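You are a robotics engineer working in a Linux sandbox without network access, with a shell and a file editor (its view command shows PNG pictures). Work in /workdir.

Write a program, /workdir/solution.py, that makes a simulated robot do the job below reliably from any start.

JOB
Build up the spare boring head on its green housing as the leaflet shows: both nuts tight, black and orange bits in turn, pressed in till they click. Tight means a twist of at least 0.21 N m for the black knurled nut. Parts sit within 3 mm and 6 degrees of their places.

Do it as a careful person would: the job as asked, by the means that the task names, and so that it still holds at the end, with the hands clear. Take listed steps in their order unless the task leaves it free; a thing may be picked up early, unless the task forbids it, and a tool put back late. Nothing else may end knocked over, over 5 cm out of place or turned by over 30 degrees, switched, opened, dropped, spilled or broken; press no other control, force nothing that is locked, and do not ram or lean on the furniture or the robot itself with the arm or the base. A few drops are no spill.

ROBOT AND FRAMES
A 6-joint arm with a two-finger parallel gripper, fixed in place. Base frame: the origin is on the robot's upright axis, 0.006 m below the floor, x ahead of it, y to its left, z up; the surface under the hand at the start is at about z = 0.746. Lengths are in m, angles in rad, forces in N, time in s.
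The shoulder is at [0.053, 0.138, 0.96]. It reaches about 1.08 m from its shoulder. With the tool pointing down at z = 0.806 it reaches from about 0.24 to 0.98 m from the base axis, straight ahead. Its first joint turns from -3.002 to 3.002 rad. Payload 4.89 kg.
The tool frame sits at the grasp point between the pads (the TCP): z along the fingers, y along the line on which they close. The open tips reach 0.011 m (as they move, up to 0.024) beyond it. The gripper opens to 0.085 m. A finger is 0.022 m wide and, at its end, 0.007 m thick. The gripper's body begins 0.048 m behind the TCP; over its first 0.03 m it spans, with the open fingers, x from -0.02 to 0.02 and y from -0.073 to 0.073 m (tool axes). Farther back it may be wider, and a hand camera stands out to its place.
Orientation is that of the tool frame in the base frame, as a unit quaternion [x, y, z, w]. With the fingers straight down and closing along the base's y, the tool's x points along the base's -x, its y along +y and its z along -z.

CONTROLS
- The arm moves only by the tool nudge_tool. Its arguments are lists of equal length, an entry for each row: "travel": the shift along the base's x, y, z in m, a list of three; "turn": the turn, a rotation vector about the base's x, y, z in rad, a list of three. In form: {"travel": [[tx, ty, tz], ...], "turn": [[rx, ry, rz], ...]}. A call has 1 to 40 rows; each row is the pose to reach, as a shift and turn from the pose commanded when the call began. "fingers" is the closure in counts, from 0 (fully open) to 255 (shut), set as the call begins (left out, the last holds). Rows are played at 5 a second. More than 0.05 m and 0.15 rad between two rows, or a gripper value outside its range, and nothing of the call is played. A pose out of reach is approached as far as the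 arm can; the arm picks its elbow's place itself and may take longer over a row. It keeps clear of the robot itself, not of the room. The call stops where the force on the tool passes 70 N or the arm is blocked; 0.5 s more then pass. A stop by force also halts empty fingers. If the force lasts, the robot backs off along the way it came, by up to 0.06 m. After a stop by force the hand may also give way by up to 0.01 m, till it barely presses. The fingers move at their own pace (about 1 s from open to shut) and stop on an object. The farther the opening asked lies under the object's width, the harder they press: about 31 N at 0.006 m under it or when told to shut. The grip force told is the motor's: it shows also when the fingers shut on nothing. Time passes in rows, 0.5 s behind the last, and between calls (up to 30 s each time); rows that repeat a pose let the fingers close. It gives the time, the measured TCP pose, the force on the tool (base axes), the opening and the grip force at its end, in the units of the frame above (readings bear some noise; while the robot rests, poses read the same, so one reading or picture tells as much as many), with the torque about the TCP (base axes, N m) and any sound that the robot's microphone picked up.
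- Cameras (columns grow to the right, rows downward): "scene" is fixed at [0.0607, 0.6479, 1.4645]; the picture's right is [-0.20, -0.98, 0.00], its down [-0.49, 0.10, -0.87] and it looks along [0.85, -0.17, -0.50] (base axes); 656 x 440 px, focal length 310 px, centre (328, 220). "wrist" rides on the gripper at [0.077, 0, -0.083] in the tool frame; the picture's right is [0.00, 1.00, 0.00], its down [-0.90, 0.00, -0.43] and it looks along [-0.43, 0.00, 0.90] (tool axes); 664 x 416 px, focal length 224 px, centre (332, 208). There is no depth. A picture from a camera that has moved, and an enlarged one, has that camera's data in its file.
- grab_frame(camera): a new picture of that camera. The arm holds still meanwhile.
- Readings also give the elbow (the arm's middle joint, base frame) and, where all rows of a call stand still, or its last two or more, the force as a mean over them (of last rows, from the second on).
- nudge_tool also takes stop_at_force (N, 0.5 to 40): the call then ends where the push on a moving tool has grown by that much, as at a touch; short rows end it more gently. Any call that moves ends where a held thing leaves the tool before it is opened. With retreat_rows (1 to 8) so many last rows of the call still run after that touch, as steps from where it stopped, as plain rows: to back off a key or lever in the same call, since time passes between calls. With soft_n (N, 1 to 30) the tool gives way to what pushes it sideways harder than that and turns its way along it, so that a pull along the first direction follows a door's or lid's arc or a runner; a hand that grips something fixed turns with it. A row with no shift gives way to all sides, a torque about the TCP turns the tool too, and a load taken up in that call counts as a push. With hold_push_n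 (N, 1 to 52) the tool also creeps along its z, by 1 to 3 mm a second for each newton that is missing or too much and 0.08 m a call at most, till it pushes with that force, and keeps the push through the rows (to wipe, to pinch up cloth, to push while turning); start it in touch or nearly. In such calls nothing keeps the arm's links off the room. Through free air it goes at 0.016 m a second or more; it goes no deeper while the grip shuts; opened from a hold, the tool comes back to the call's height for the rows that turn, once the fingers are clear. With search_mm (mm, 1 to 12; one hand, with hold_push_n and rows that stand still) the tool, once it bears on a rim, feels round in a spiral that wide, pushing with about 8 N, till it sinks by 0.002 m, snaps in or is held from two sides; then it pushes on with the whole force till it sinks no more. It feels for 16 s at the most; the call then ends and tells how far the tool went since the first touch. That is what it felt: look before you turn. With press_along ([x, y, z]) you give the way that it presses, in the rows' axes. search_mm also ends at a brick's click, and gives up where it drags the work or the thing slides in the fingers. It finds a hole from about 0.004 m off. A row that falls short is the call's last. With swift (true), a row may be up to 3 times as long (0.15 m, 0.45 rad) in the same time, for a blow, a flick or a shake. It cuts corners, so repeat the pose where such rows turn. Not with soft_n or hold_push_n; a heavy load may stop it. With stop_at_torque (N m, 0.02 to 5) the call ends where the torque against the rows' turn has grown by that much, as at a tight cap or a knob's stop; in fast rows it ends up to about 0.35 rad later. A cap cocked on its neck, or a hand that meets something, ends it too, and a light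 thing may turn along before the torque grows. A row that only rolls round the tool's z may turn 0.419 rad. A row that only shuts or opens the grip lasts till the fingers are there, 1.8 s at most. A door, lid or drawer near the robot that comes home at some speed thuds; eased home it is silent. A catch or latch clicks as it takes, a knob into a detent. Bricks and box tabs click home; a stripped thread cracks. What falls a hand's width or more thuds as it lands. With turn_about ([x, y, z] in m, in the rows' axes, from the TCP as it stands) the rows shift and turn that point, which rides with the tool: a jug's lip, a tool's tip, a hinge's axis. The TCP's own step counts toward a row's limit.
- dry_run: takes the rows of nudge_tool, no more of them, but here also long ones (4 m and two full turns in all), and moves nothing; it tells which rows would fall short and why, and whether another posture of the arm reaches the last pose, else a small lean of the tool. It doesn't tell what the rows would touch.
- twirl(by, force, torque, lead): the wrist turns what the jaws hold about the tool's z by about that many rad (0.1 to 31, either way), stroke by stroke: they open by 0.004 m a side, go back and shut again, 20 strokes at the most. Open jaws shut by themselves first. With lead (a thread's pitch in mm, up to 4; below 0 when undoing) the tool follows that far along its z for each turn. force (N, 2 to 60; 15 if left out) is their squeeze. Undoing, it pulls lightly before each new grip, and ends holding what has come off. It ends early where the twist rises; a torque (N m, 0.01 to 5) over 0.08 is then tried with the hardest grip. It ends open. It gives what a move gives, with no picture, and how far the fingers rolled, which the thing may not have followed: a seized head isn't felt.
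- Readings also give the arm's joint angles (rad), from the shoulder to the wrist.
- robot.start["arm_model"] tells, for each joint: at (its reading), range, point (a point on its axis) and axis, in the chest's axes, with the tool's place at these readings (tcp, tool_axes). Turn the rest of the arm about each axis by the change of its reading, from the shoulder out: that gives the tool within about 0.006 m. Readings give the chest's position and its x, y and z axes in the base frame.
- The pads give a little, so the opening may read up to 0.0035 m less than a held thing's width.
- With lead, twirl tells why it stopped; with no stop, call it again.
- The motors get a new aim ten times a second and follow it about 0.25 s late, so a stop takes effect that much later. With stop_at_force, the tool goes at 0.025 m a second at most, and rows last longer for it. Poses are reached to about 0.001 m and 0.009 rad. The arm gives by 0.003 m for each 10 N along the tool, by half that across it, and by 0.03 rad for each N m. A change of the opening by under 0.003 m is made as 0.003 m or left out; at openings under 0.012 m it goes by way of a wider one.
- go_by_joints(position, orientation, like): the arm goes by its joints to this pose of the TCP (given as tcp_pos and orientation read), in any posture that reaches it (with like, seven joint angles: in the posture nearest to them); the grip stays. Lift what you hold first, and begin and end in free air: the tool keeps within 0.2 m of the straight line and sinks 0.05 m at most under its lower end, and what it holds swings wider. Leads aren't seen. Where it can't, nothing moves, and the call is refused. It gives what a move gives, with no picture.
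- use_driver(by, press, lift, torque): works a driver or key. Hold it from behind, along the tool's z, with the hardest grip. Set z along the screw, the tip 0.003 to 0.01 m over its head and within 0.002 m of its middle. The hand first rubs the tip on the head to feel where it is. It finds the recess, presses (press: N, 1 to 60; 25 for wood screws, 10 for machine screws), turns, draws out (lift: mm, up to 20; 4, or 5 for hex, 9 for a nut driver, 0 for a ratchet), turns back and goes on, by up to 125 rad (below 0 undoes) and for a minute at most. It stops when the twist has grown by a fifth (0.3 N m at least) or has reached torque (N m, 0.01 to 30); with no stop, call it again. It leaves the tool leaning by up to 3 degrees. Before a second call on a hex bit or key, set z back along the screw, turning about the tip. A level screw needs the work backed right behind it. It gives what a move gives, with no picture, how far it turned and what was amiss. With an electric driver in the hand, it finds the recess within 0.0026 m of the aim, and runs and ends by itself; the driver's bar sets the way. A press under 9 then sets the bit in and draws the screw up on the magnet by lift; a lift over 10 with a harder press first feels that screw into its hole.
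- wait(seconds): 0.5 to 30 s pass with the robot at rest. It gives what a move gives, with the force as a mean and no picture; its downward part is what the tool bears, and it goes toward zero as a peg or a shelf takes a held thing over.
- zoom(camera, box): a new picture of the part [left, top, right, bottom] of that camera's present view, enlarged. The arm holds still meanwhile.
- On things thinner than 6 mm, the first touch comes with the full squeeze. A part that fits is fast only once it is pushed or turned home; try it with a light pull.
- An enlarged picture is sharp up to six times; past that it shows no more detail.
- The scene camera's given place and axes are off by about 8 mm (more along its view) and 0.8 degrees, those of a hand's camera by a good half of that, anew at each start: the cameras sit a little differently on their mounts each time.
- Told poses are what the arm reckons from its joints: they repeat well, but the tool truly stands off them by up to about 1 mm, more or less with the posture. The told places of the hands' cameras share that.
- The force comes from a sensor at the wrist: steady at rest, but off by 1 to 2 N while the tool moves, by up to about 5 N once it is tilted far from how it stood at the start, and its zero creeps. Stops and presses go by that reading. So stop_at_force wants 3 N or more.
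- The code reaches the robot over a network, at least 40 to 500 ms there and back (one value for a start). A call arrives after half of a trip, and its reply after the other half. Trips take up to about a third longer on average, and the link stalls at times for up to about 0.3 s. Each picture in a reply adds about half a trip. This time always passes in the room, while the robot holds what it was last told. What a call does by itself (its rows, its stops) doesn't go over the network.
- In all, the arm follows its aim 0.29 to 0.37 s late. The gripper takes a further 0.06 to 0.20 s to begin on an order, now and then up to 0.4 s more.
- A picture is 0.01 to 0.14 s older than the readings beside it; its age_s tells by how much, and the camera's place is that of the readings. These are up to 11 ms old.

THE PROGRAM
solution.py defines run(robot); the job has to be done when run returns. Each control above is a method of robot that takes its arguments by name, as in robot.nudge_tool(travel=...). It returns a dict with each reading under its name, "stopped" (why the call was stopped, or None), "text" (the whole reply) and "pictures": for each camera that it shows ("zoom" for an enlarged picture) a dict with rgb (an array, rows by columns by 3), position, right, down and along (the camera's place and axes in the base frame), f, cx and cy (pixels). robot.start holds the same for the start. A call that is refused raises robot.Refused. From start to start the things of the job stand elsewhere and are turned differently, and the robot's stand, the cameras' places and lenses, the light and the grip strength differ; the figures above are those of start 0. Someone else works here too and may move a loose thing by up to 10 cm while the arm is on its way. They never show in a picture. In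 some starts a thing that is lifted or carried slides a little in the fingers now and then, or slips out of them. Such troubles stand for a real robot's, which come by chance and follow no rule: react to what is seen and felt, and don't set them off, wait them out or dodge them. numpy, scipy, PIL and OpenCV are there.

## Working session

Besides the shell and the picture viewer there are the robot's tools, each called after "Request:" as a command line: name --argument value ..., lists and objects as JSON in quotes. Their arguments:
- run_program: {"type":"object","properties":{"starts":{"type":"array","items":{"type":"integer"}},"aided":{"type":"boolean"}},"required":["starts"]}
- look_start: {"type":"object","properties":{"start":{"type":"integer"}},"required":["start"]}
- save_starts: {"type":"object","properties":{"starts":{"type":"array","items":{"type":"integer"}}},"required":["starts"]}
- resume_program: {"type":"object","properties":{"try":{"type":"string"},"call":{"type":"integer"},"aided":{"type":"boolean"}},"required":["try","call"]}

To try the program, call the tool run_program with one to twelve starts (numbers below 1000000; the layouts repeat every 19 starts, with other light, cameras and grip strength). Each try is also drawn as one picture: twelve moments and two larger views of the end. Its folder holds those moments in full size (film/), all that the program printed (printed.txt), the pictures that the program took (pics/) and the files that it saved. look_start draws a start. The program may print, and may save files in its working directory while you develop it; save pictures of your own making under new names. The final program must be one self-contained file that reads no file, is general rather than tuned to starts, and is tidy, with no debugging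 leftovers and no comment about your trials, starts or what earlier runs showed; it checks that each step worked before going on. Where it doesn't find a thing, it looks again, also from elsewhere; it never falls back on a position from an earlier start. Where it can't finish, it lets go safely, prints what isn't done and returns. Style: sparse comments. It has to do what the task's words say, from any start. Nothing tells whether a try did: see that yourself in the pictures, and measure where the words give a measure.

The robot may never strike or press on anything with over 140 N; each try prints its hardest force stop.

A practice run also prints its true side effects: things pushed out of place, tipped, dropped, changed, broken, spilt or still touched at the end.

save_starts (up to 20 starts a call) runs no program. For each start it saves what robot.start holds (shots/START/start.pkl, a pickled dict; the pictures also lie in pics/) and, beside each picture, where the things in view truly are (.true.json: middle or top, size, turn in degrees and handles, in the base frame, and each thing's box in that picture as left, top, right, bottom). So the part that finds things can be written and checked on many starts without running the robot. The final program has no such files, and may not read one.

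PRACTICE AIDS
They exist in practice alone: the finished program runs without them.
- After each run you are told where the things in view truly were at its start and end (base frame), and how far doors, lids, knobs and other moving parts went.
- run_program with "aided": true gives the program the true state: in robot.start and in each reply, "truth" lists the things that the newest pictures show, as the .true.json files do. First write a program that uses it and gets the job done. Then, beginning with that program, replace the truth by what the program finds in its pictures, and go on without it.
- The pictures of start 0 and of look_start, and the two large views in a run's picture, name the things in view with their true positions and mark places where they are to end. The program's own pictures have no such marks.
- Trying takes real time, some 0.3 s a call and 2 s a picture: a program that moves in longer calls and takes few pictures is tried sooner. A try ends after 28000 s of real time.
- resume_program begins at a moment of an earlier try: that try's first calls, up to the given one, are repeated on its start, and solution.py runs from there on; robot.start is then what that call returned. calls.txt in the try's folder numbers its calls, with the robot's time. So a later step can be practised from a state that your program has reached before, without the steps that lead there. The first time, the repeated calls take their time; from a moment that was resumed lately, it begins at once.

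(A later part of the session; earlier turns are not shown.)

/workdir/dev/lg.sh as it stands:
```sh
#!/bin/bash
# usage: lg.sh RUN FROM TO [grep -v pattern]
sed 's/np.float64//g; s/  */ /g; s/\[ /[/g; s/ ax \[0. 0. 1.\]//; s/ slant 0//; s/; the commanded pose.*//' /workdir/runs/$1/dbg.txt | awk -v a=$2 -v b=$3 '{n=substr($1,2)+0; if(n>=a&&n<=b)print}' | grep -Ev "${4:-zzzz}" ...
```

```bash
cd /workdir && cat src/50_hand.py
```

```text
def crowding(clearance):
    return np.where(clearance < 0.001, np.inf, 1.5 * np.maximum(1 - clearance / 0.0075, 0) ** 2)


def next_rest(shape, lean):
    """The best way in which a part held at this lean can be set down: 0 upright, 1 lying, 2 upside down."""
    return np.argmax(abs(lean - shape.rests) < MOST_SLANT + 0.05)


@lru_cache(maxsize=None)
def round_holds(shape):
    """Ways to hold a turned part across its gripped cylinder, in the part's frame, and the pads' lines of contact."""
    line = np.arange(*shape.grip[1:], MM)[:, None] * UP
    tip = tip_length(shape.width)
    shut_hand = hand_cloud(round(shape.width / MM) + 3)
    holds = []
    for lean in span(np.pi, np.pi / 24)[1:]:
        corner = 0.011 * (abs(np.cos(lean)) + abs(np.sin(lean)))
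        usual = np.interp(abs(lean), (1.0, 2.1), (shape.tips + corner, shape.grip[2] - 0.002 - corner))
        R, detour = tool(0, lean), abs(lean) > shape.lean
        rest = detour * next_rest(shape, abs(lean) + 0.05)
        askew = (abs(lean) - shape.rests[rest]) ** 2
        effort = 1.2 * rest + 0.2 * (lean != 0) + 0.25 * askew + detour * (0.6 + 0.35 * askew)
        for deeper, outward in product((0, 0.003, 0.006, -0.004, -0.008), np.arange(0, 0.01, 0.0015) if lean else [0]):
            hand = Pose(UP * (usual - deeper) + EX * np.sign(lean) * outward + R[:, 2] * (0.011 - tip), R)
            x, _, z = hand.local(line).T
            contact = hand.local(line)[(abs(x) < 0.011) & (z < tip) & (z > tip - 0.037)]
            if len(contact) >= 5 and shape.distance(hand.apply(shut_hand)).min() > 0.001:
                cost = effort + 15 * abs(deeper) + 5 * outward + 2 / min(len(contact), 16)
                holds += [(cost, rest, spin(yaw) @ hand.p, spin(yaw) @ R, np.linspace(contact[0], contact[-1], 5))
                          for yaw in span(np.pi, np.pi / 18)[1:]]
    return [np.array(column) for column in zip(*holds)]


def round_grasps(shape, pose, worst_rest=2):
    """The costs of taking a turned part as it lies, in rising order, and the hand poses for it."""
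    part, tip = pose.unrolled(), tip_length(shape.width)
    costs, rests, ps, Rs, contacts = round_holds(shape)
    ps, Rs = part.apply(ps), part.R @ Rs
    gx, gy, gz = -Rs[:, 2].T
    slant = np.arccos(np.clip(gz, -1, 1))
    x, _, z = contacts.T
    depth = np.minimum((tip - z) / np.maximum(gz, 1e-6), (0.011 - x * np.sign(gx)) / (abs(gx) + 1e-6)).max(0)
    costs = costs + 0.5 * slant ** 2 + 2 * gy ** 2 + 1.5 * np.clip(1 - depth / 0.01, 0, 1) ** 2
    lowest = ps[:, 2] - tip * gz - 0.011 * abs(gx) - (shape.width / 2 + 0.01) * abs(gy)
    usable = np.flatnonzero((slant < MOST_SLANT) & (lowest > 0.0005) & (rests <= worst_rest))
    usable = usable[np.argsort(costs[usable])]
    return costs[usable], Poses(ps[usable], Rs[usable])


def cover_grasps(pose):
    ways = grid(span(0.04, 0.01), (0.0025, 0.0045), (0, np.pi)).reshape(-1, 3)
    return abs(ways) @ (15, 50, 0), Poses.of(pose @ Pose(EX * along + UP * (tips + tip_length(COVER.width)), tool(yaw))
                                             for along, tips, yaw in ways)


def end_grasps(shape, pose):
    """Costs and hand poses for taking a lying part by its two ends."""
    ends = pose.apply(shape.ends)
    middle = at_height(ends.mean(0), ends[:, 2].min())
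    costs, poses = [], []
    for near, far, depth, slant, side in product(*[span(0.0105, 0.0035)] * 2, (0.005, 0.002), span(0.6, 0.3), (-1, 1)):
        R = tool(pose.heading + side * np.pi / 2 + np.clip((far - near) / shape.height, -0.2, 0.2), slant)
        poses.append(Pose(middle, R) @ Pose(EX * (near + far) / 2 + UP * (depth - tip_length(shape.height))))
        costs.append(6000 * (near ** 2 + far ** 2) - 80 * depth + 0.6 * abs(slant))
    return np.array(costs), Poses.of(poses)


class Load:
    """A held part, and how its edges looked from the wrist when it was gripped."""

    def __init__(self, arm, part):
        self.arm, self.shape = arm, part.shape
        grip = arm.measured.inverse() @ part.pose.unrolled()
        if abs(grip.R[1, 2]) > 0.8:  # held by its ends
            self.grip, self.width = grip, arm.width if arm.width > self.shape.height - 0.005 else self.shape.height
        else:
            R = rot(EY * np.arctan2(grip.R[0, 2], grip.R[2, 2]))
            held = UP * self.shape.grip[1:].mean()
            self.grip, self.width = Pose(grip.apply(held) * (1, 0, 1) - R @ held, R), self.shape.width
        self.check()
        self.target = self.grip.apply(self.shape.middle)
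        self.first_down = -arm.measured.R[2]
        self.marks, self.edges = self.find_marks()

    def find_marks(self):
        view, pose = self.view(), self.pose
        edges = view.edges(1.4)
        rows, columns = np.nonzero((np.linalg.norm(edges, axis=2) * view.free > 0.6)[::2, ::2])
        rays = view.rays(2.0 * np.c_[columns, rows]) @ pose.R
        points = pose.local(view.eye) + 0 * rays
        for _ in range(25):
            gaps = self.shape.distance(points) - 0.0007
            points += rays * gaps[:, None]
        hits = np.flatnonzero(gaps < 0.0002)
        hits = hits[::1 + len(hits) // 1000]
        return points[hits], edges[2 * rows[hits], 2 * columns[hits]]

    @property
    def pose(self):
        return self.arm.measured @ self.grip

    @property
    def lean(self):
        return np.pi - self.grip.tilt

    def view(self):
        return self.arm.close_up(self.arm.measured.apply(self.target), min(self.shape.size + 0.014, 0.075))

    def check(self):
        self.arm.play([self.arm.pose] * 2)
        if not max(self.width - 0.0045, 0.002) < self.arm.width < self.width + 0.0025:
            raise Mishap(f"the {self.shape.name} isn't properly in the fingers")

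    def likeness(self):
        """How well the marks match a new picture if the part has sunk and swung between the pads: (score, grip)."""
        view, hand = self.view(), self.arm.measured
        pads = UP * (tip_length(self.width) - 0.008)
        sinks = np.concatenate([(span(0.012, 0.0003) + 0.009)[:, None] * down for down in (self.first_down, -hand.R[2])])

        def best(grip, shifts):
            points = hand.apply(grip.apply(self.marks) + shifts[:, None])
            scores = (view.sample(view.edges(1.4), points) * self.edges).sum((1, 2)) / ((self.edges ** 2).sum() + 1)
            return scores.max(), grip.shifted(shifts[scores.argmax()])

        moved = []
        for step in range(-15, 16):
            R = rot(EY * step * 0.0007 / self.shape.size)
            score, grip = best(Pose(pads - R @ pads, R) @ self.grip, sinks)
            moved.append((score - 0.015 * abs(step), grip))
        return best(self.grip, span(0.0006, 0.0003)[:, None] * UP), max(moved, key=first)

    def has_slid(self):
        self.check()
        (still, _), (moved, grip) = self.likeness()
        slid = moved > max(still + 0.1, 0.2)
        if slid:
            self.grip = grip
        return slid


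class Hand:
    """Carries parts about without touching anything else."""

    def __init__(self, arm, world):
        self.arm, self.world = arm, world
        self.load = self.opening = None
        self.failed_grasps, self.crowded = [], []

    def cloud(self, opening=None):
        points = hand_cloud(round((opening or self.arm.width) / MM))
        if self.load and not opening:
            return np.concatenate([points, self.load.grip.apply(self.load.shape.cloud)])
        return points

    def room(self, points, without=()):
        return np.minimum(self.world.distance(points, without), 6 * (points[..., 2] - 0.001))

    def clearance(self, poses, opening=None, without=()):
        """With an opening given, only the bare hand counts."""
        poses = Poses.of(poses)
        wrist = self.arm.posture(poses)[2]
        return min(self.room(poses.apply(self.cloud(opening)), without).min(),
                   min(self.world.distance(wrist, limit=0.1).min(), wrist[..., 2].min()) - WRIST_RADIUS)

    def raised(self, pose, floor):
        return pose.shifted(UP * max(floor - pose.apply(self.cloud())[:, 2].min(), 0))

    def route(self, goal, detour):
        """The legs of the lowest clear way up, across and down to the goal, or None."""
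        arm = self.arm
        for floor in (TRAVEL_FLOOR, 0.092, 0.108, 0.13, 0.165, 0.21, 0.28):
            stops = [arm.pose, self.raised(arm.pose, floor), self.raised(goal, floor), goal]
            across = arm.path(*stops[1:3], step=0.015)
            if detour:
                halfway = across[len(across) // 2]
                stops.insert(2, halfway.shifted(detour * unit(at_height(halfway.p - arm.shoulder, 0))))
                across = arm.path(*stops[1:3], step=0.015) + arm.path(*stops[2:4], step=0.015)
            if all(self.clearance(across[k:k + 4]) > (0.015 if self.load else 0.008) for k in range(0, len(across), 4)):
                return [arm.path(a, b, 0.03 if self.load else 0.045) for a, b in zip(stops, stops[1:])
                        if not (np.allclose(a.p, b.p) and np.allclose(a.R, b.R))]
        return None

    def travel(self, goal, onward=None):
        """Goes to the goal; False, with no move, if there is no clear way there and on to the onward pose."""
        for detour in (0, -0.12, 0.12):
            legs = self.route(goal, detour)
            if legs is not None and self.arm.can_follow(sum(legs, []) + self.arm.path(goal, onward or goal)):
                for leg in legs:
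                    self.follow(leg)
                return True
        return False

    def follow(self, poses, **options):
        if not self.arm.play(poses, **options):
            if self.load:
                self.load.check()
            raise Mishap("the arm was stopped on its way")

    def rise(self, floor=TRAVEL_FLOOR):
        self.arm.go(self.raised(self.arm.pose, floor), step=0.03)

    def settle(self, goal, point):
        """Comes down to the goal, taking out the sideways error at a point that rides with the tool.

        The shoulder moves in coarse steps, so the wrist makes the corrections.
        """
        aim = goal
        for k in range(4):
            self.follow(self.arm.path(self.arm.pose, aim.shifted(UP * 0.0015 * (3 - k)), 0.01))
            error = at_height(goal.apply(point) - self.arm.measured.apply(point), 0) / (k + 1)
            lever = aim.R @ (point + WRIST_LENGTH * UP)
            R = rot(swing(unit(lever), unit(lever + error))) @ aim.R
            aim = Pose(aim.apply(point) + error - R @ point, R)

    def ranked(self, costs, poses, width, without=()):
        """Of the hand poses, distinct ones that are clear and in reach, the best first: (pose, opening)."""
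        arm = self.arm
        fine, roll, _ = arm.posture(poses)
        fine &= arm.posture(Poses(poses.p + UP * 0.085, poses.R))[0]
        if not fine.any():
            return
        costs = costs + 0.01 * abs(roll - arm.posture(arm.pose)[1]) + 0.03 * np.maximum(abs(roll) - 1.7, 0)
        costs += 0.7 * sum(poses.resemble(grasp) for grasp in self.failed_grasps)
        costs, poses = costs[fine] + [[0], [0.15]], poses.some(fine)
        openings = width + 0.012, width + 0.006
        estimates = costs + [crowding(self.room(poses.apply(fingertips(opening)), without).min(1)) for opening in openings]
        checked = np.zeros(costs.shape, bool)
        while estimates.min() < np.inf and checked.sum() < 4000:
            k = np.unravel_index(estimates.argmin(), costs.shape)
            pose, opening = Pose(*poses.some(k[1])), openings[k[0]]
            way_in = [pose.shifted(UP * z) for z in (0.008, 0.016, 0.028, 0.045)]
            if not checked[k]:
                checked[k], estimates[k] = True, costs[k] + crowding(self.clearance([pose], opening, without))
                estimates[~checked] += 0.0003
            elif self.clearance(way_in, opening) < 0.001:
                estimates[k] = np.inf
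            else:
                yield pose, opening
                estimates[:, poses.resemble(pose)] = np.inf

    def grasps(self, part):
        shape, pose = part.shape, part.pose
        yield from self.ranked(*(cover_grasps(pose) if shape is COVER else round_grasps(shape, pose)), shape.width, [part])
        if shape is not COVER and abs(pose.R[2, 2]) < 0.5:
            yield from self.ranked(*end_grasps(shape, pose), shape.height, [part])

    def puts(self, places):
        """Hand poses that put the load at one of the places, turned any way about the upright."""
        yaws = (0, np.pi) if self.load.shape is COVER else span(np.pi, np.pi / 12)[1:]
        poses = [Pose(place.p, spin(yaw) @ place.R) @ self.load.grip.inverse() for place in places for yaw in yaws]
        costs = 0.03 * (np.arange(len(poses)) // len(yaws))
        return self.ranked(costs, Poses.of(poses), self.load.width) if poses else []

    def take(self, part, grasp):
        arm = self.arm
        self.settle(Pose(at_height(grasp.p, arm.pose.p[2] - 0.008), grasp.R), np.zeros(3))
        self.world.parts.remove(part)
        self.failed_grasps.append(grasp)
        self.follow(arm.path(arm.pose, arm.pose.shifted(UP * (grasp.p - arm.measured.p)), 0.01), stop_at_force=8)
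        arm.set_fingers(0 if self.opening < 0.07 else 0.06)
        self.load = Load(arm, part)
        self.failed_grasps.pop()

    def bring(self, places, entry, accept=lambda pose: True):
        """Carries the load to just over where it first meets one of the places; False if there is no way."""
        for _ in range(4):
            puts = (put for put in self.puts(places) if accept(put[0] @ self.load.grip))
            for goal, self.opening in islice(puts, 20):
                if self.travel(goal.shifted(UP * (entry + 0.02)), goal):
                    break
            else:
                return False
            if not self.load.has_slid():
                self.settle(goal.shifted(UP * (entry + 0.006)), self.load.grip.p)
                return True
        return False

    def lower(self, level, force=6):
        """Goes straight down till the load bears; gives its height over the level."""
        self.arm.shift(UP * (level - 0.001 - force / 2000 - self.load.pose.p[2]), step=0.004, stop_at_force=force)
        self.load.check()
        return self.load.pose.p[2] - level

    def insert(self, level, short=0.0025):
        """Lowers the load into its place, feeling round for the way in where it sticks."""
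        arm = self.arm
        for width in (0, 2, 5):
            if width:
                arm.play([arm.pose] * 2, hold_push_n=8, search_mm=width, press_along=[0, 0, -1])
                arm.shift(UP * 0.001)
            if self.lower(level) > short:
                self.load.has_slid()
            if self.load.pose.p[2] - level < short:
                return True
        return False

    def release(self):
        """Lets go of the load where it is."""
        part = Part(self.load.shape, self.load.pose, guessed=True)
        self.arm.set_fingers(self.opening)
        self.load = None
        self.world.parts.append(part)
        return part

    def roomiest(self, spots, height):
        room = np.minimum(self.world.distance(spots + UP * height, limit=0.1), 0.6 * edge_distance(spots))
        cost = (-8 * room + 0.5 * flat_distance(spots, self.arm.pose.p)
                + 5 * np.clip(abs(flat_distance(spots, self.arm.shoulder) - 0.62) - 0.16, 0, None)
                + sum(flat_distance(spots, place) < 0.25 for place in self.crowded))
        return spots[np.argsort(cost)[:25]]

    def lay_down(self, rest, improving):
        """Sets the load on the bench; if improving, only where the next grasp can bring it nearer to upright."""
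        shape = self.load.shape
        R = min((rot(EY * shape.rests[rest]) @ spin(turn) for turn in (0, np.pi)),
                key=lambda R: (R @ self.load.grip.R.T)[2, 2])
        level = -(self.load.grip.local(self.cloud()) @ R[2]).min()

        def suits(pose):
            body = pose.apply(shape.cloud)
            if self.world.distance(body).min() < 0.012 or edge_distance(body).min() < 0.05:
                return False
            if not improving:
                return True
            grasps = map(Pose, *round_grasps(shape, pose.shifted(-UP * 0.005), rest - 1)[1].some(slice(4)))
            return any(self.arm.posture(grasp)[0] and self.arm.posture(grasp.shifted(UP * 0.1))[0]
                       and self.clearance([grasp.shifted(UP * 0.003)], shape.width + 0.012) > 0.012 for grasp in grasps)

        places = [Pose(at_height(spot, level + 0.005), R) for spot in self.roomiest(BENCH_SPOTS, 0.008)]
        while self.bring(places, 0, suits):
            if self.lower(level - 0.003, force=4) < 0.015:
                return True
            places = [place for place in places if flat_distance(place.p, self.load.pose.p) > 0.08]
        return False

    def park(self):
        """Sets the load down so that it can be taken better: as near to upright as the hand can slant."""
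        shape = self.load.shape
        if shape is COVER:
            down = self.bring([Pose(RAILS)], 0.004) and self.lower(RAILS[2]) < 0.02 or self.lay_down(0, False)
        else:
            rest = next_rest(shape, self.load.lean)
            if shape in (NUT, BUSH):
                down = rest == 0 and self.lay_down(0, False)
            else:
                holes = self.roomiest(RACK_FEET[self.world.distance(RACK_FEET + UP * 0.04) > 0.0165], 0.09)
                down = rest == 0 and self.bring(list(map(Pose, holes)), 0.018) and self.insert(RACK_FEET[0, 2], 0.008)
            down = down or any(self.lay_down(k, improving) for k in range(max(rest, 1), 3) for improving in (True, False))
        if not down:
            raise GiveUp(f"there is no place to set the {shape.name} down")
        part = self.release()
        self.rise()
        return part
```

```bash
cd /workdir && ls runs | tail -14; ls runs/019_start110; cat runs/019_start110/printed.txt | tail -20; grep -n -i "bush" runs/019_start110/dbg.txt | cut -c1-160 | head -80
```

```text
016_start106
016_start107
016_start108
016_start109
017_start0
017_start4
018_start0
018_start4
019_start101
019_start102
019_start104
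019_start108
019_start109
019_start110
calls.txt
dbg.txt
events.pkl
film
film.png
pics
printed.txt
solution.py
Trying again: the bush isn't properly in the fingers.
Stopping: a bush is missing.
Not fitted: 1 x bush, 3 x black bit, 2 x orange bit
/workdir/runs/019_start110 calls 832 time 1413.3 cpu 162
75:[407 838s] > pick bush ([ 326.1 -170.4    0. ] ax [0. 0. 1.])
82:[435 877s] > pick bush ([318.4  -9.    0. ] ax [0. 0. 1.])
89:[454 901s] > recover MISHAP the bush isn't properly in the fingers ([318.2  -8.4 139.1] yaw 120 slant 0) 0.0
90:[469 916s] take_stock missing {'bush': 1}
91:[509 954s] take_stock missing {'bush': 1}
92:[509 954s] inspect bush [-0.524   0.1089  0.0299] 0.13 nothing {'bush': 1}
93:[521 980s] inspect bush [-0.5188  0.0709  0.0393] 0.39 nothing {'bush': 1}
94:[533 993s] inspect bush [-0.5044  0.0876  0.0466] 0.43 nothing {'bush': 1}
95:[533 993s] > pick bush ([ 17.4 -61.3   0. ] ax [0. 0. 1.])
102:[562 1037s] > pick bush ([137.5  82.4   0. ] ax [0. 0. 1.])
109:[592 1075s] > pick bush ([145.2 146.9   0. ] ax [0. 0. 1.])
116:[663 1152s] take_stock missing {'bush': 1}
117:[675 1184s] inspect bush [-0.5298  0.0223  0.0175] 0.2 nothing {'bush': 1}
118:[675 1184s] inspect bush [-0.5268  0.1108  0.027 ] 0.2 nothing {'bush': 1}
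119:[687 1203s] inspect bush [-0.471  -0.0377  0.1018] 0.13 nothing {'bush': 1}
120:[727 1247s] take_stock missing {'bush': 1}
121:[739 1273s] inspect bush [-0.4869  0.0717  0.076 ] 0.28 nothing {'bush': 1}
122:[751 1291s] inspect bush [-0.4951  0.0786  0.0607] 0.13 nothing {'bush': 1}
123:[751 1291s] inspect bush [-0.5301  0.1099  0.023 ] 0.13 nothing {'bush': 1}
124:[791 1335s] take_stock missing {'bush': 1}
125:[803 1367s] inspect bush [-0.5132 -0.1032  0.0507] 0.31 nothing {'bush': 1}
126:[815 1384s] inspect bush [-0.5169 -0.0422  0.0545] 0.26 nothing {'bush': 1}
127:[827 1400s] inspect bush [-0.5297 -0.0688  0.0308] 0.27 nothing {'bush': 1}
```

```bash
cd /workdir && cat src/10_head.py src/40_arm.py src/60_eyes.py
```

```text
"""Builds up the spare boring head: spindles, cover, nuts, bushes, bits.

All work is done in the bench frame: its origin lies on the bench under the middle bore,
x runs along the bores toward the bit rack, y points to the leaflet and z up.
"""
from collections import Counter
from copy import copy
from dataclasses import dataclass
from functools import cached_property, lru_cache
from itertools import islice, product
from typing import NamedTuple

import cv2
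import numpy as np
from scipy import ndimage
from scipy.optimize import least_squares
from scipy.spatial.transform import Rotation

MM = 0.001
EX, EY, UP = np.eye(3)
DOWN = np.diag([-1.0, 1.0, -1.0])
ROUGH_BENCH_Z = 0.743
FULLY_OPEN = 0.0852
WRIST_LENGTH = 0.242
WRIST_RADIUS = 0.082
# How far the upper arm may lean back at each pan before it meets the robot's own stand
LEAN_BACK = (0.45, 0.55, 0.7, 0.85, 1.2, 1.65, 2.0), (0.8, 0.4, 0.28, 0.25, 0.24, 0.12, 0)
TRAVEL_FLOOR = 0.083
MOST_SLANT = 1.06
SURE = 0.7
NUT_TWIST = 0.3

# The fixture
BORES = np.array([[32 * k, 0, 38] for k in range(-2, 3)]) * MM
STUDS = np.array([[-112, 0, 52], [112, 0, 52]]) * MM
BORE_RADIUS = 5.22 * MM
RACK_FEET = np.array([[x, pitch * k - 20, 5] for x, pitch in ((-215, 54), (210, 48)) for k in range(-2, 3)]) * MM
RAILS = np.array([0, -130, 16]) * MM
BLOCKS = np.array([
    [(-150, -40, -9), (150, 40, 8)], [(-130, -26, -9), (130, 26, 38)],
    [(-130, -26, 0), (130, -18, 52)], [(-130, 18, 0), (130, 26, 52)],
    [(-130, -26, 0), (-83, 26, 52)], [(83, -26, 0), (130, 26, 52)],
    *[[(x - 3.5, -3.5, 0), (x + 3.5, 3.5, 74)] for x in (-112, 112)],
    *[[(x - 6, y - 6, 0), (x + 6, y + 6, 13)] for x in (-140, 140) for y in (-31, 31)],
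    *[[(x - 8, -167, -9), (x + 8, -93, 16)] for x in (-92, 92)],
    [(-237, -162, -9), (-193, 122, 23)], [(196, -138, -9), (224, 98, 23)],
    [(-1000, -180, -9), (-585, 150, 70)]]) * MM
BENCH_SPOTS = np.array([[x, y, 0] for x in range(-400, 310, 35) for y in range(-150, 170, 35)]) * MM
WORK_AREA = np.array([(-0.56, -0.225), (0.378, 0.36)])

SURVEY = [(0, 0.12), (0.15, 0.12), (0.29, 0.12), (0.29, -0.1), (0.15, -0.08), (0, -0.1),
          (-0.17, -0.08), (-0.34, -0.1), (-0.34, 0.12), (-0.17, 0.12)]
# Target along the bores, yaw in degrees, pitch, distance, and the target's offset toward the camera
CALIBRATION_LOOKS = [(0, 90, 0, 0.16, 0.01), (0, 90, 0.6, 0.12, 0.01), (0, 45, -0.15, 0.12, 0.01),
                     (-0.015, 0, 0, 0.09, -0.05), (0, 0, 0, 0.1, 0.06), (0, 135, -0.15, 0.12, 0.01),
                     (0.015, 180, 0, 0.09, -0.05), (0, 180, 0, 0.1, 0.06)]


def lean_and_yaw(R):
    lean = swing(-UP, R[:, 2])
    upright = rot(-lean) @ R
    return lean, np.arctan2(-upright[1, 0], -upright[0, 0])


class Arm:
    """Moves the tool in the bench frame and keeps track of the pose last commanded."""

    def __init__(self, robot):
        self.robot = robot
        self.frame = np.zeros(4)
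        self.mount = np.zeros(6)
        self.heard = []
        self.take(robot.start, adopt=True)

    def take(self, reply, adopt):
        self.reply = reply
        if reply.get("heard"):
            self.heard.append(str(reply["heard"]))
        if adopt:
            self.aim = np.array(reply["tcp_pos"]), Rotation.from_quat(reply["orientation"]).as_matrix()

    def from_base(self, p, R=np.eye(3)):
        turn = spin(-self.frame[3])
        return Pose(turn @ (p - self.frame[:3]), turn @ R)

    def to_base(self, pose):
        turn = spin(self.frame[3])
        return turn @ pose.p + self.frame[:3], turn @ pose.R

    @property
    def pose(self):
        return self.from_base(*self.aim)

    @property
    def measured(self):
        return self.from_base(self.reply["tcp_pos"], Rotation.from_quat(self.reply["orientation"]).as_matrix())

    @property
    def force(self):
        return spin(-self.frame[3]) @ self.reply.get("mean force", self.reply["ft_force"])

    @property
    def twist(self):
        """The torque against a clockwise turn."""
        return self.reply["ft_torque"][2]

    @property
    def width(self):
        return self.reply["width"]

    @property
    def shoulder(self):
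        return self.from_base(self.reply["chest position"] + 0.06 * EX).p

    def posture(self, pose):
        """For one pose or many: whether it is comfortably in reach, the last joint's angle, and points along the wrist."""
        x, y, z = np.moveaxis(pose.R, -1, 0)
        wrist = pose.p - WRIST_LENGTH * z - self.shoulder
        radius = flat_distance(wrist, 0)
        pan = np.arctan2(wrist[..., 1], wrist[..., 0]) - np.arcsin(0.134 / np.maximum(radius, 0.134))
        side = np.stack([-np.sin(pan), np.cos(pan), 0 * pan], -1)
        link = unit(np.cross(z, side))
        knuckle = wrist - 0.1 * link
        forearm = knuckle - 0.134 * side
        roll = np.arctan2(dot(link, y), -dot(link, x))
        reach = np.linalg.norm(forearm, axis=-1)
        back = np.arccos(np.minimum((reach ** 2 + 0.027) / (0.85 * reach), 1)) - np.arccos(forearm[..., 2] / reach)
        fine = ((reach > 0.19) & (reach < 0.803) & (radius > 0.25) & (abs(dot(z, side)) < 0.9) & (abs(roll) < 2.9)
                & (back < np.interp(wrap(pan + self.frame[3]), *LEAN_BACK)))
        return fine, roll, np.array([wrist, wrist - 0.05 * link, knuckle, knuckle - 0.067 * side, forearm]) + self.shoulder

    def path(self, start, goal, step=0.045):
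        """Rows along a straight line, turning the way that keeps the last joint inside its range."""
        (lean0, yaw0), (lean1, yaw1) = lean_and_yaw(start.R), lean_and_yaw(goal.R)
        wanted = self.posture(start)[1] - self.posture(goal)[1]
        turn = wanted + wrap(yaw1 - yaw0 - wanted)
        count = max(np.linalg.norm(goal.p - start.p) / step, (abs(turn) + np.linalg.norm(lean1 - lean0)) / 0.14, 1)
        return [Pose(start.p + f * (goal.p - start.p), rot(lean0 + f * (lean1 - lean0)) @ tool(yaw0 + f * turn))
                for f in np.linspace(0, 1, int(np.ceil(count)) + 1)[1:]]

    def rows(self, poses):
        travels, turns, turn = [], [], np.zeros(3)
        for p, R in map(self.to_base, poses):
            short = rotvec(R @ self.aim[1].T)
            turn = min((short, short - 2 * np.pi * unit(short)), key=lambda way: np.linalg.norm(way - turn))
            travels.append((p - self.aim[0]).tolist())
            turns.append(turn.tolist())
        return {"travel": travels, "turn": turns}

    def can_follow(self, poses):
        picked = np.unique(np.linspace(0, len(poses) - 1, 40).round().astype(int))
        try:
            return "would fall short" not in self.robot.dry_run(**self.rows([poses[i] for i in picked]))["text"]
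        except self.robot.Refused:
            return False

    def play(self, poses, **options):
        """True if every row was reached."""
        for k in range(0, len(poses), 22):
            chunk = poses[k:k + 22]
            reply = self.robot.nudge_tool(**self.rows(chunk), **options)
            ended = bool(reply["stopped"]) or any(key.startswith("out of reach") for key in reply)
            self.aim = self.to_base(chunk[-1])
            self.take(reply, adopt=ended or "hold_push_n" in options or "soft_n" in options)
            if ended:
                return False
        return True

    def go(self, goal, step=0.045, hold=0, **options):
        return self.play(self.path(self.pose, goal, step) + [goal] * hold, **options)

    def shift(self, by, **options):
        return self.go(self.pose.shifted(by), **options)

    def turn(self, angle, **options):
        return self.go(Pose(self.pose.p, spin(angle) @ self.pose.R), **options)

    def set_fingers(self, width):
        counts = int(np.clip(round(255 * (1 - width / FULLY_OPEN)), 0, 255))
        for _ in range(3):
            before = self.width
            self.play([self.pose] * 3, fingers=counts)
            if abs(self.width - width) < 0.002 or abs(self.width - before) < 0.001 or self.reply["grasp_force"] > 15:
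                break

    def view(self, camera="wrist", box=None):
        reply = self.robot.zoom(camera=camera, box=box) if box else self.robot.grab_frame(camera=camera)
        picture = next(iter(reply["pictures"].values()))
        if camera == "scene":
            return View(picture, self.frame)
        return View(picture, self.frame, self.mount).hide_fingers(self.measured, self.width)

    def close_up(self, target, radius):
        """An enlarged wrist picture that shows this much round the target."""
        self.play([self.pose])
        start = self.robot.start
        home = Pose(np.array(start["tcp_pos"]), Rotation.from_quat(start["orientation"]).as_matrix())
        lens = View(start["pictures"]["wrist"], np.zeros(4), self.mount)
        target = home.apply(self.measured.local(target))
        size = np.array(lens.rgb.shape[1::-1])
        half = size / 2 * np.clip(2 * radius * lens.scale(target) / size[1], 1 / 5, 1)
        middle = np.clip(lens.project(target), half, size - half)
        return self.view(box=[int(round(c)) for c in (*(middle - half), *(middle + half))])


class Eyes:
    """Finds the fixture and keeps the stock of parts up to date."""

    def __init__(self, arm, world, hand):
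        self.arm, self.world, self.hand = arm, world, hand
        self.false_leads = []

    def look(self, target, radius, distance, yaw=np.pi / 2, pitch=0.0, ahead=0.01):
        """A picture of the target from as near the wanted direction as the arm manages."""
        if self.arm.width < 0.08:
            self.arm.set_fingers(FULLY_OPEN)
        changes = product(span(2.8, 0.35), span(0.75, 0.15))
        for turn, nod in sorted(changes, key=lambda change: 0.6 * abs(change[0]) + abs(change[1])):
            R = tool(yaw + turn, pitch + nod)
            pose = self.hand.raised(Pose(target - R @ (ahead, 0, distance), R), TRAVEL_FLOOR)
            if self.arm.posture(pose)[0] and self.hand.clearance([pose]) > 0.012 and self.hand.travel(pose):
                return self.arm.close_up(target, radius)
        return None

    def locate_fixture(self):
        arm = self.arm
        all_round = span(np.pi, 0.052)
        for shift in ((0, 0, 0.1), (-0.1, 0.15, 0), (0.1, -0.3, 0), (0, 0.15, 0)):
            score, frame = find_fixture(arm.view("scene"), all_round)
            if score < 0.45:
                score, frame = find_fixture(arm.view(), all_round)
            if score > 0.45:
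                break
            arm.shift(np.array(shift))
        else:
            raise GiveUp("the green housing wasn't found")
        arm.frame = frame
        arm.go(Pose(np.array([0, -0.04, 0.3]), tool(np.pi / 2)), fingers=0)
        _, arm.frame = find_fixture(arm.view().place(np.zeros(4), arm.mount), frame[3] + span(0.16, 0.02))

    def calibrate(self):
        """Sees the bores from all round, to fix both the bench frame and the camera's seat on the hand."""
        arm, sightings = self.arm, []

        def misfit(x):
            errors = [(view.place(x[:4], x[4:]).on_level(pixels, holes[:, 2]) - holes)[:, :2].ravel() / MM
                      for view, holes, pixels in sightings]
            return np.concatenate(errors + [15 * x[4:], [15 * (x[2] - ROUGH_BENCH_Z)]])

        def sight(view, shifts, yaws):
            rims = [fit_hole(view, guess, BORE_RADIUS) for guess in match_holes(view, BORES, BORE_RADIUS, shifts, yaws)]
            found = [k for k, rim in enumerate(rims) if rim is not None]
            if len(found) >= 3:
                sightings.append((view, BORES[found], view.project(np.array([rims[k] for k in found]))))
                x = least_squares(misfit, np.r_[arm.frame, arm.mount], loss="soft_l1", f_scale=0.3, x_scale=MM).x
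                arm.frame, arm.mount = x[:4], x[4:]

        far = grid(span(0.04, 0.002), span(0.03, 0.002), span(0.04, 0.008)), span(0.06, 0.02)
        near = grid(span(0.012, 0.001), span(0.012, 0.001)), [0]
        sight(arm.close_up(BORES[2], 0.09), *far)
        for along, yaw, pitch, distance, ahead in CALIBRATION_LOOKS:
            view = self.look(BORES[2] + EX * along, 0.075, distance, np.radians(yaw), pitch, ahead)
            if view:
                sight(view, *(near if sightings else far))
        if len(sightings) < 6 or np.median(abs(misfit(np.r_[arm.frame, arm.mount]))) > 0.35:
            raise GiveUp("the housing's bores couldn't be measured")

    def survey(self, targets):
        views = [self.look(np.array([x, y, 0]), 0.195, 0.26, ahead=0.04) for x, y, *_ in targets]
        return [view for view in views if view]

    def missing(self, shape):
        return STOCK[shape] - sum(part.shape is shape for part in self.world.parts)

    def doubt(self, shape, pose):
        """How often a close look has failed to find the part there."""
        return sum(other is shape and flat_distance(middle, pose.apply(shape.middle)) < 0.025
                   for other, middle in self.false_leads)

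    def unexplained(self, views):
        return [view.without(self.world.parts) for view in views]

    def take_stock(self, views):
        """Forgets loose parts that the pictures no longer show, and notes those that stand upright."""
        world = self.world
        for part in [part for part in world.parts if not part.fitted]:
            near = best_views(views, part.middle)
            if len(near) > 1 and rate(part.shape, refine(part.shape, part.pose, near, SLIDING, (1, 1)), near) < 0.55:
                world.parts.remove(part)
        for shape in filter(self.missing, STOCK):
            feet = [RAILS] if shape is COVER else [] if shape in (NUT, BUSH) else list(RACK_FEET)
            reaches = [0.002] * len(feet)
            if shape in (SPINDLE, NUT, BUSH):
                feet += [at_height(spot, 0) for spot in world.spots(shape.colour, views, 35)]
            masked = self.unexplained(views)
            sights = [best_views(masked, foot + shape.middle) for foot in feet]
            fits = [fit_standing(shape, near, foot, reach)
                    for foot, near, reach in zip(feet, sights, reaches + [0.012] * 35) if len(near) > 1]
            for score, pose in sorted(fits, key=first, reverse=True):
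                if score > SURE + 0.05 * self.doubt(shape, pose) and self.missing(shape) and world.has_room(shape, pose):
                    world.parts.append(Part(shape, pose))

    def inspect(self, shape, middle):
        """Fits a part that may lie in any way, from close pictures round it; gives its pose, or None."""
        outward = np.arctan2(*(middle - self.arm.shoulder)[1::-1])
        views = [self.look(middle, shape.size * 0.7 + 0.035, 0.1 + shape.size / 2, outward + turn, -0.1)
                 for turn in (-1.5, 0, 1.5)]
        views = self.unexplained([view for view in views if view])
        if len(views) > 1:
            score, pose = fit_anyhow(shape, views, middle, self.world)
            if score < SURE:
                score, pose = max((score, pose), fit_anyhow(shape, views, pose.apply(shape.middle), self.world), key=first)
            if score > (SURE if shape is SPINDLE else 0.58):
                return pose
        self.false_leads.append((shape, middle))
        return None

    def refind(self, part):
        self.world.parts.remove(part)
        pose = self.inspect(part.shape, part.middle)
        if not pose:
            raise Mishap(f"the {part.shape.name} is no longer where it was")
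        part.pose, part.guessed = pose, False
        self.world.parts.append(part)

    def confirm(self, part):
        """A last look from just over the part; gives its pose, or None if it isn't as expected."""
        shape, pose = part.shape, part.pose
        views = [self.arm.close_up(part.middle, min(shape.size + 0.025, 0.1))]
        if not part.stands:
            return pose if rate(shape, refine(shape, pose, views, SLIDING, (1, 1)), views) > 0.38 else None
        ways = [pose, pose @ Pose(UP * shape.height, DOWN)] if shape in (NUT, BUSH) else [pose]
        score, pose = max((fit_standing(shape, views, way.p, 0.008, way.R) for way in ways), key=first)
        return pose if score > 0.6 else None

    def hunt(self, shape, views):
        """Looks for parts that have fallen over or lie on something."""
        masked = self.unexplained(views)
        sights = [(spot, best_views(masked, spot, 3)) for spot in self.world.spots(shape.colour, views, 10)]
        fits = [fit_anyhow(shape, near, spot, self.world) for spot, near in sights if len(near) > 1]
        leads = [(score - 0.02 * rank - 0.15 * self.doubt(shape, pose), pose)
                 for rank, (score, pose) in enumerate(fits) if score > 0.35]
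        for _, pose in sorted(leads, key=first, reverse=True)[:2 + self.missing(shape)]:
            if self.missing(shape) and self.world.has_room(shape, pose):
                pose = self.inspect(shape, pose.apply(shape.middle))
                self.world.parts += [Part(shape, pose)] if pose else []

    def search(self, views):
        self.take_stock(views)
        for shape in filter(self.missing, STOCK):
            self.hunt(shape, views)

    def search_near(self, place):
        targets = [np.clip(place[:2] + offset, (-0.36, -0.1), (0.3, 0.16))
                   for offset in ((-0.09, -0.04), (0, 0.07), (0.09, -0.04))]
        self.search(self.survey(targets))
        if any(map(self.missing, STOCK)):
            self.search(self.survey(SURVEY))

    def heights(self, seats):
        """For each seat, the pose of the part that stands in it or just over it, or None."""
        poses = []
        for group in [[seat] for seat in seats] if seats[0].shape is NUT else [seats]:
            middles = np.array([seat.foot + seat.shape.middle for seat in group])
            radius = 0.4 * np.ptp(middles[:, 0]) + 0.7 * group[0].shape.size + 0.015
            views = [self.look(middles.mean(0), radius, 0.13, yaw, -0.3) for yaw in (1.1, 2.04)]
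            views = [view for view in views if view]
            if not views:
                raise GiveUp("the housing can't be seen")
            for seat in group:
                shifts = grid(span(0.001, 0.0005), span(0.001, 0.0005), np.arange(-0.003, 0.04, 0.0005)).reshape(-1, 3)
                pose = Pose(seat.foot + shifts[match(seat.shape, Pose(seat.foot), views, shifts=shifts).argmax()])
                pose = refine(seat.shape, pose, views, FREE if seat.shape is COVER else FREE[:3], (0.8, 0.5, 0.5))
                poses.append(pose if rate(seat.shape, pose, views) > 0.42 else None)
        return poses
```

```bash
cd /workdir && bash dev/lg.sh 019_start110 400 470; sed -n 440,460p runs/019_start110/calls.txt | cut -c1-260; ls runs/019_start110/film; ls runs/019_start110/pics | sed -n 1,400p | awk 'NR%2==0' | tr '\n' ' ' | cut -c1-2500
```

```text
[407 838s] heights [0.1 -0. -0.6] [0.1 -0. -0.7] [0.88 0.89]
[407 838s] > pick bush ([326.1 -170.4 0. ])
[412 845s] confirm ([325.6 -169.9 0. ]) [1.08 0.54]
[416 849s] settle ([325.6 -169.9 97.3] yaw 100) [0.1 -0.1 0.3]
[421 857s] take 0.54 [325.6 -169.9 0. ] ([325.6 -169.9 30.6] yaw 100) clear 18.0 w 0.0293 grip [0.1 -0. 30.8] lean 0
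[427 865s] likeness 0.64 0.64 823
[431 870s] settle ([-64.1 0. 126.8] yaw 150) [0.1 -0.1 0.5]
[433 874s] lower 6 left 2.1 [-64.1 0.2 55.1] [-0.3 -0.1 -1.6]
[435 877s] > pick bush ([318.4 -9. 0. ])
[442 885s] confirm ([318.3 -8.4 0. ]) [1.08 0.55]
[446 890s] settle ([318.3 -8.4 97.3] yaw 120) [0. -0.6 1.1]
[451 897s] take 0.55 [318.3 -8.4 0. ] ([318.3 -8.4 30.6] yaw 120) clear 18.0 w 0.0293 grip [-0.4 -0. 30.5] lean 0
[453 900s] HEARD thud
[453 900s] STOPPED stopped in row 4: the held thing left the tool
[454 901s] HEARD thud, thud
[454 901s] > recover MISHAP the bush isn't properly in the fingers ([318.2 -8.4 139.1] yaw 120) 0.0
[469 916s] take_stock missing {'bush': 1}
440 884.2 s nudge_tool
441 885.2 s nudge_tool
442 885.4 s zoom
443 886.6 s nudge_tool
444 887.6 s nudge_tool
445 888.8 s nudge_tool
446 889.8 s nudge_tool
447 893.4 s nudge_tool
448 895.2 s nudge_tool
449 896.4 s nudge_tool
450 897.4 s nudge_tool
451 897.6 s zoom
452 898.0 s dry_run
453 899.9 s nudge_tool
454 901.2 s nudge_tool
455 903.2 s nudge_tool
456 904.2 s nudge_tool
457 906.4 s nudge_tool
458 906.6 s dry_run
459 908.2 s nudge_tool
460 909.5 s nudge_tool
00_0s.png
01_28s.png
02_63s.png
03_130s.png
04_180s.png
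05_251s.png
06_349s.png
07_592s.png
08_898s.png
09_1054s.png
10_1232s.png
11_1413s.png
000_scene.png 000_wrist.png 001_scene.png 003_wrist.png 005_zoom.png 010_zoom.png 015_zoom.png 020_zoom.png 024_zoom.png 029_zoom.png 034_zoom.png 038_zoom.png 043_zoom.png 048_zoom.png 053_zoom.png 057_zoom.png 062_zoom.png 066_zoom.png 071_zoom.png 075_zoom.png 080_zoom.png 085_zoom.png 089_zoom.png 094_zoom.png 099_zoom.png 104_zoom.png 110_zoom.png 121_zoom.png 128_zoom.png 143_zoom.png 154_zoom.png 162_zoom.png 176_zoom.png 186_zoom.png 194_zoom.png 208_zoom.png 218_zoom.png 225_zoom.png 240_zoom.png 249_zoom.png 257_zoom.png 271_zoom.png 275_zoom.png 281_zoom.png 290_zoom.png 297_zoom.png 312_zoom.png 316_zoom.png 321_zoom.png 331_zoom.png 337_zoom.png 366_zoom.png 375_zoom.png 383_zoom.png 396_zoom.png 406_zoom.png 413_zoom.png 440_zoom.png 444_zoom.png 448_zoom.png 452_zoom.png 457_zoom.png 467_zoom.png 473_zoom.png 488_zoom.png 497_zoom.png 508_zoom.png 512_zoom.png 516_zoom.png 520_zoom.png 524_zoom.png 528_zoom.png 532_zoom.png 536_zoom.png 540_zoom.png 544_zoom.png 549_zoom.png 553_zoom.png 557_zoom.png 561_zoom.png 565_zoom.png 569_zoom.png 573_zoom.png 577_zoom.png 581_zoom.png 588_zoom.png 597_zoom.png 603_zoom.png 618_zoom.png 628_zoom.png 634_zoom.png 649_zoom.png 658_zoom.png 664_zoom.png 678_zoom.png 682_zoom.png 686_zoom.png 690_zoom.png 694_zoom.png 698_zoom.png 702_zoom.png 706_zoom.png 710_zoom.png 714_zoom.png 719_zoom.png 723_zoom.png 727_zoom.png 731_zoom.png 735_zoom.png 739_zoom.png 743_zoom.png 747_zoom.png 751_zoom.png 755_zoom.png 759_zoom.png 764_zoom.png 768_zoom.png 772_zoom.png 776_zoom.png 780_zoom.png 784_zoom.png 788_zoom.png 792_zoom.png 796_zoom.png 800_zoom.png 804_zoom.png 809_zoom.png 813_zoom.png 817_zoom.png 821_zoom.png 825_zoom.png 829_zoom.png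 833_zoom.png 837_zoom.png 841_zoom.png 845_zoom.png 849_zoom.png 853_zoom.png 857_zoom.png 862_zoom.png 866_zoom.png 870_zoom.png 874_zoom.png 878_zoom.png 882_zoom.png 
```

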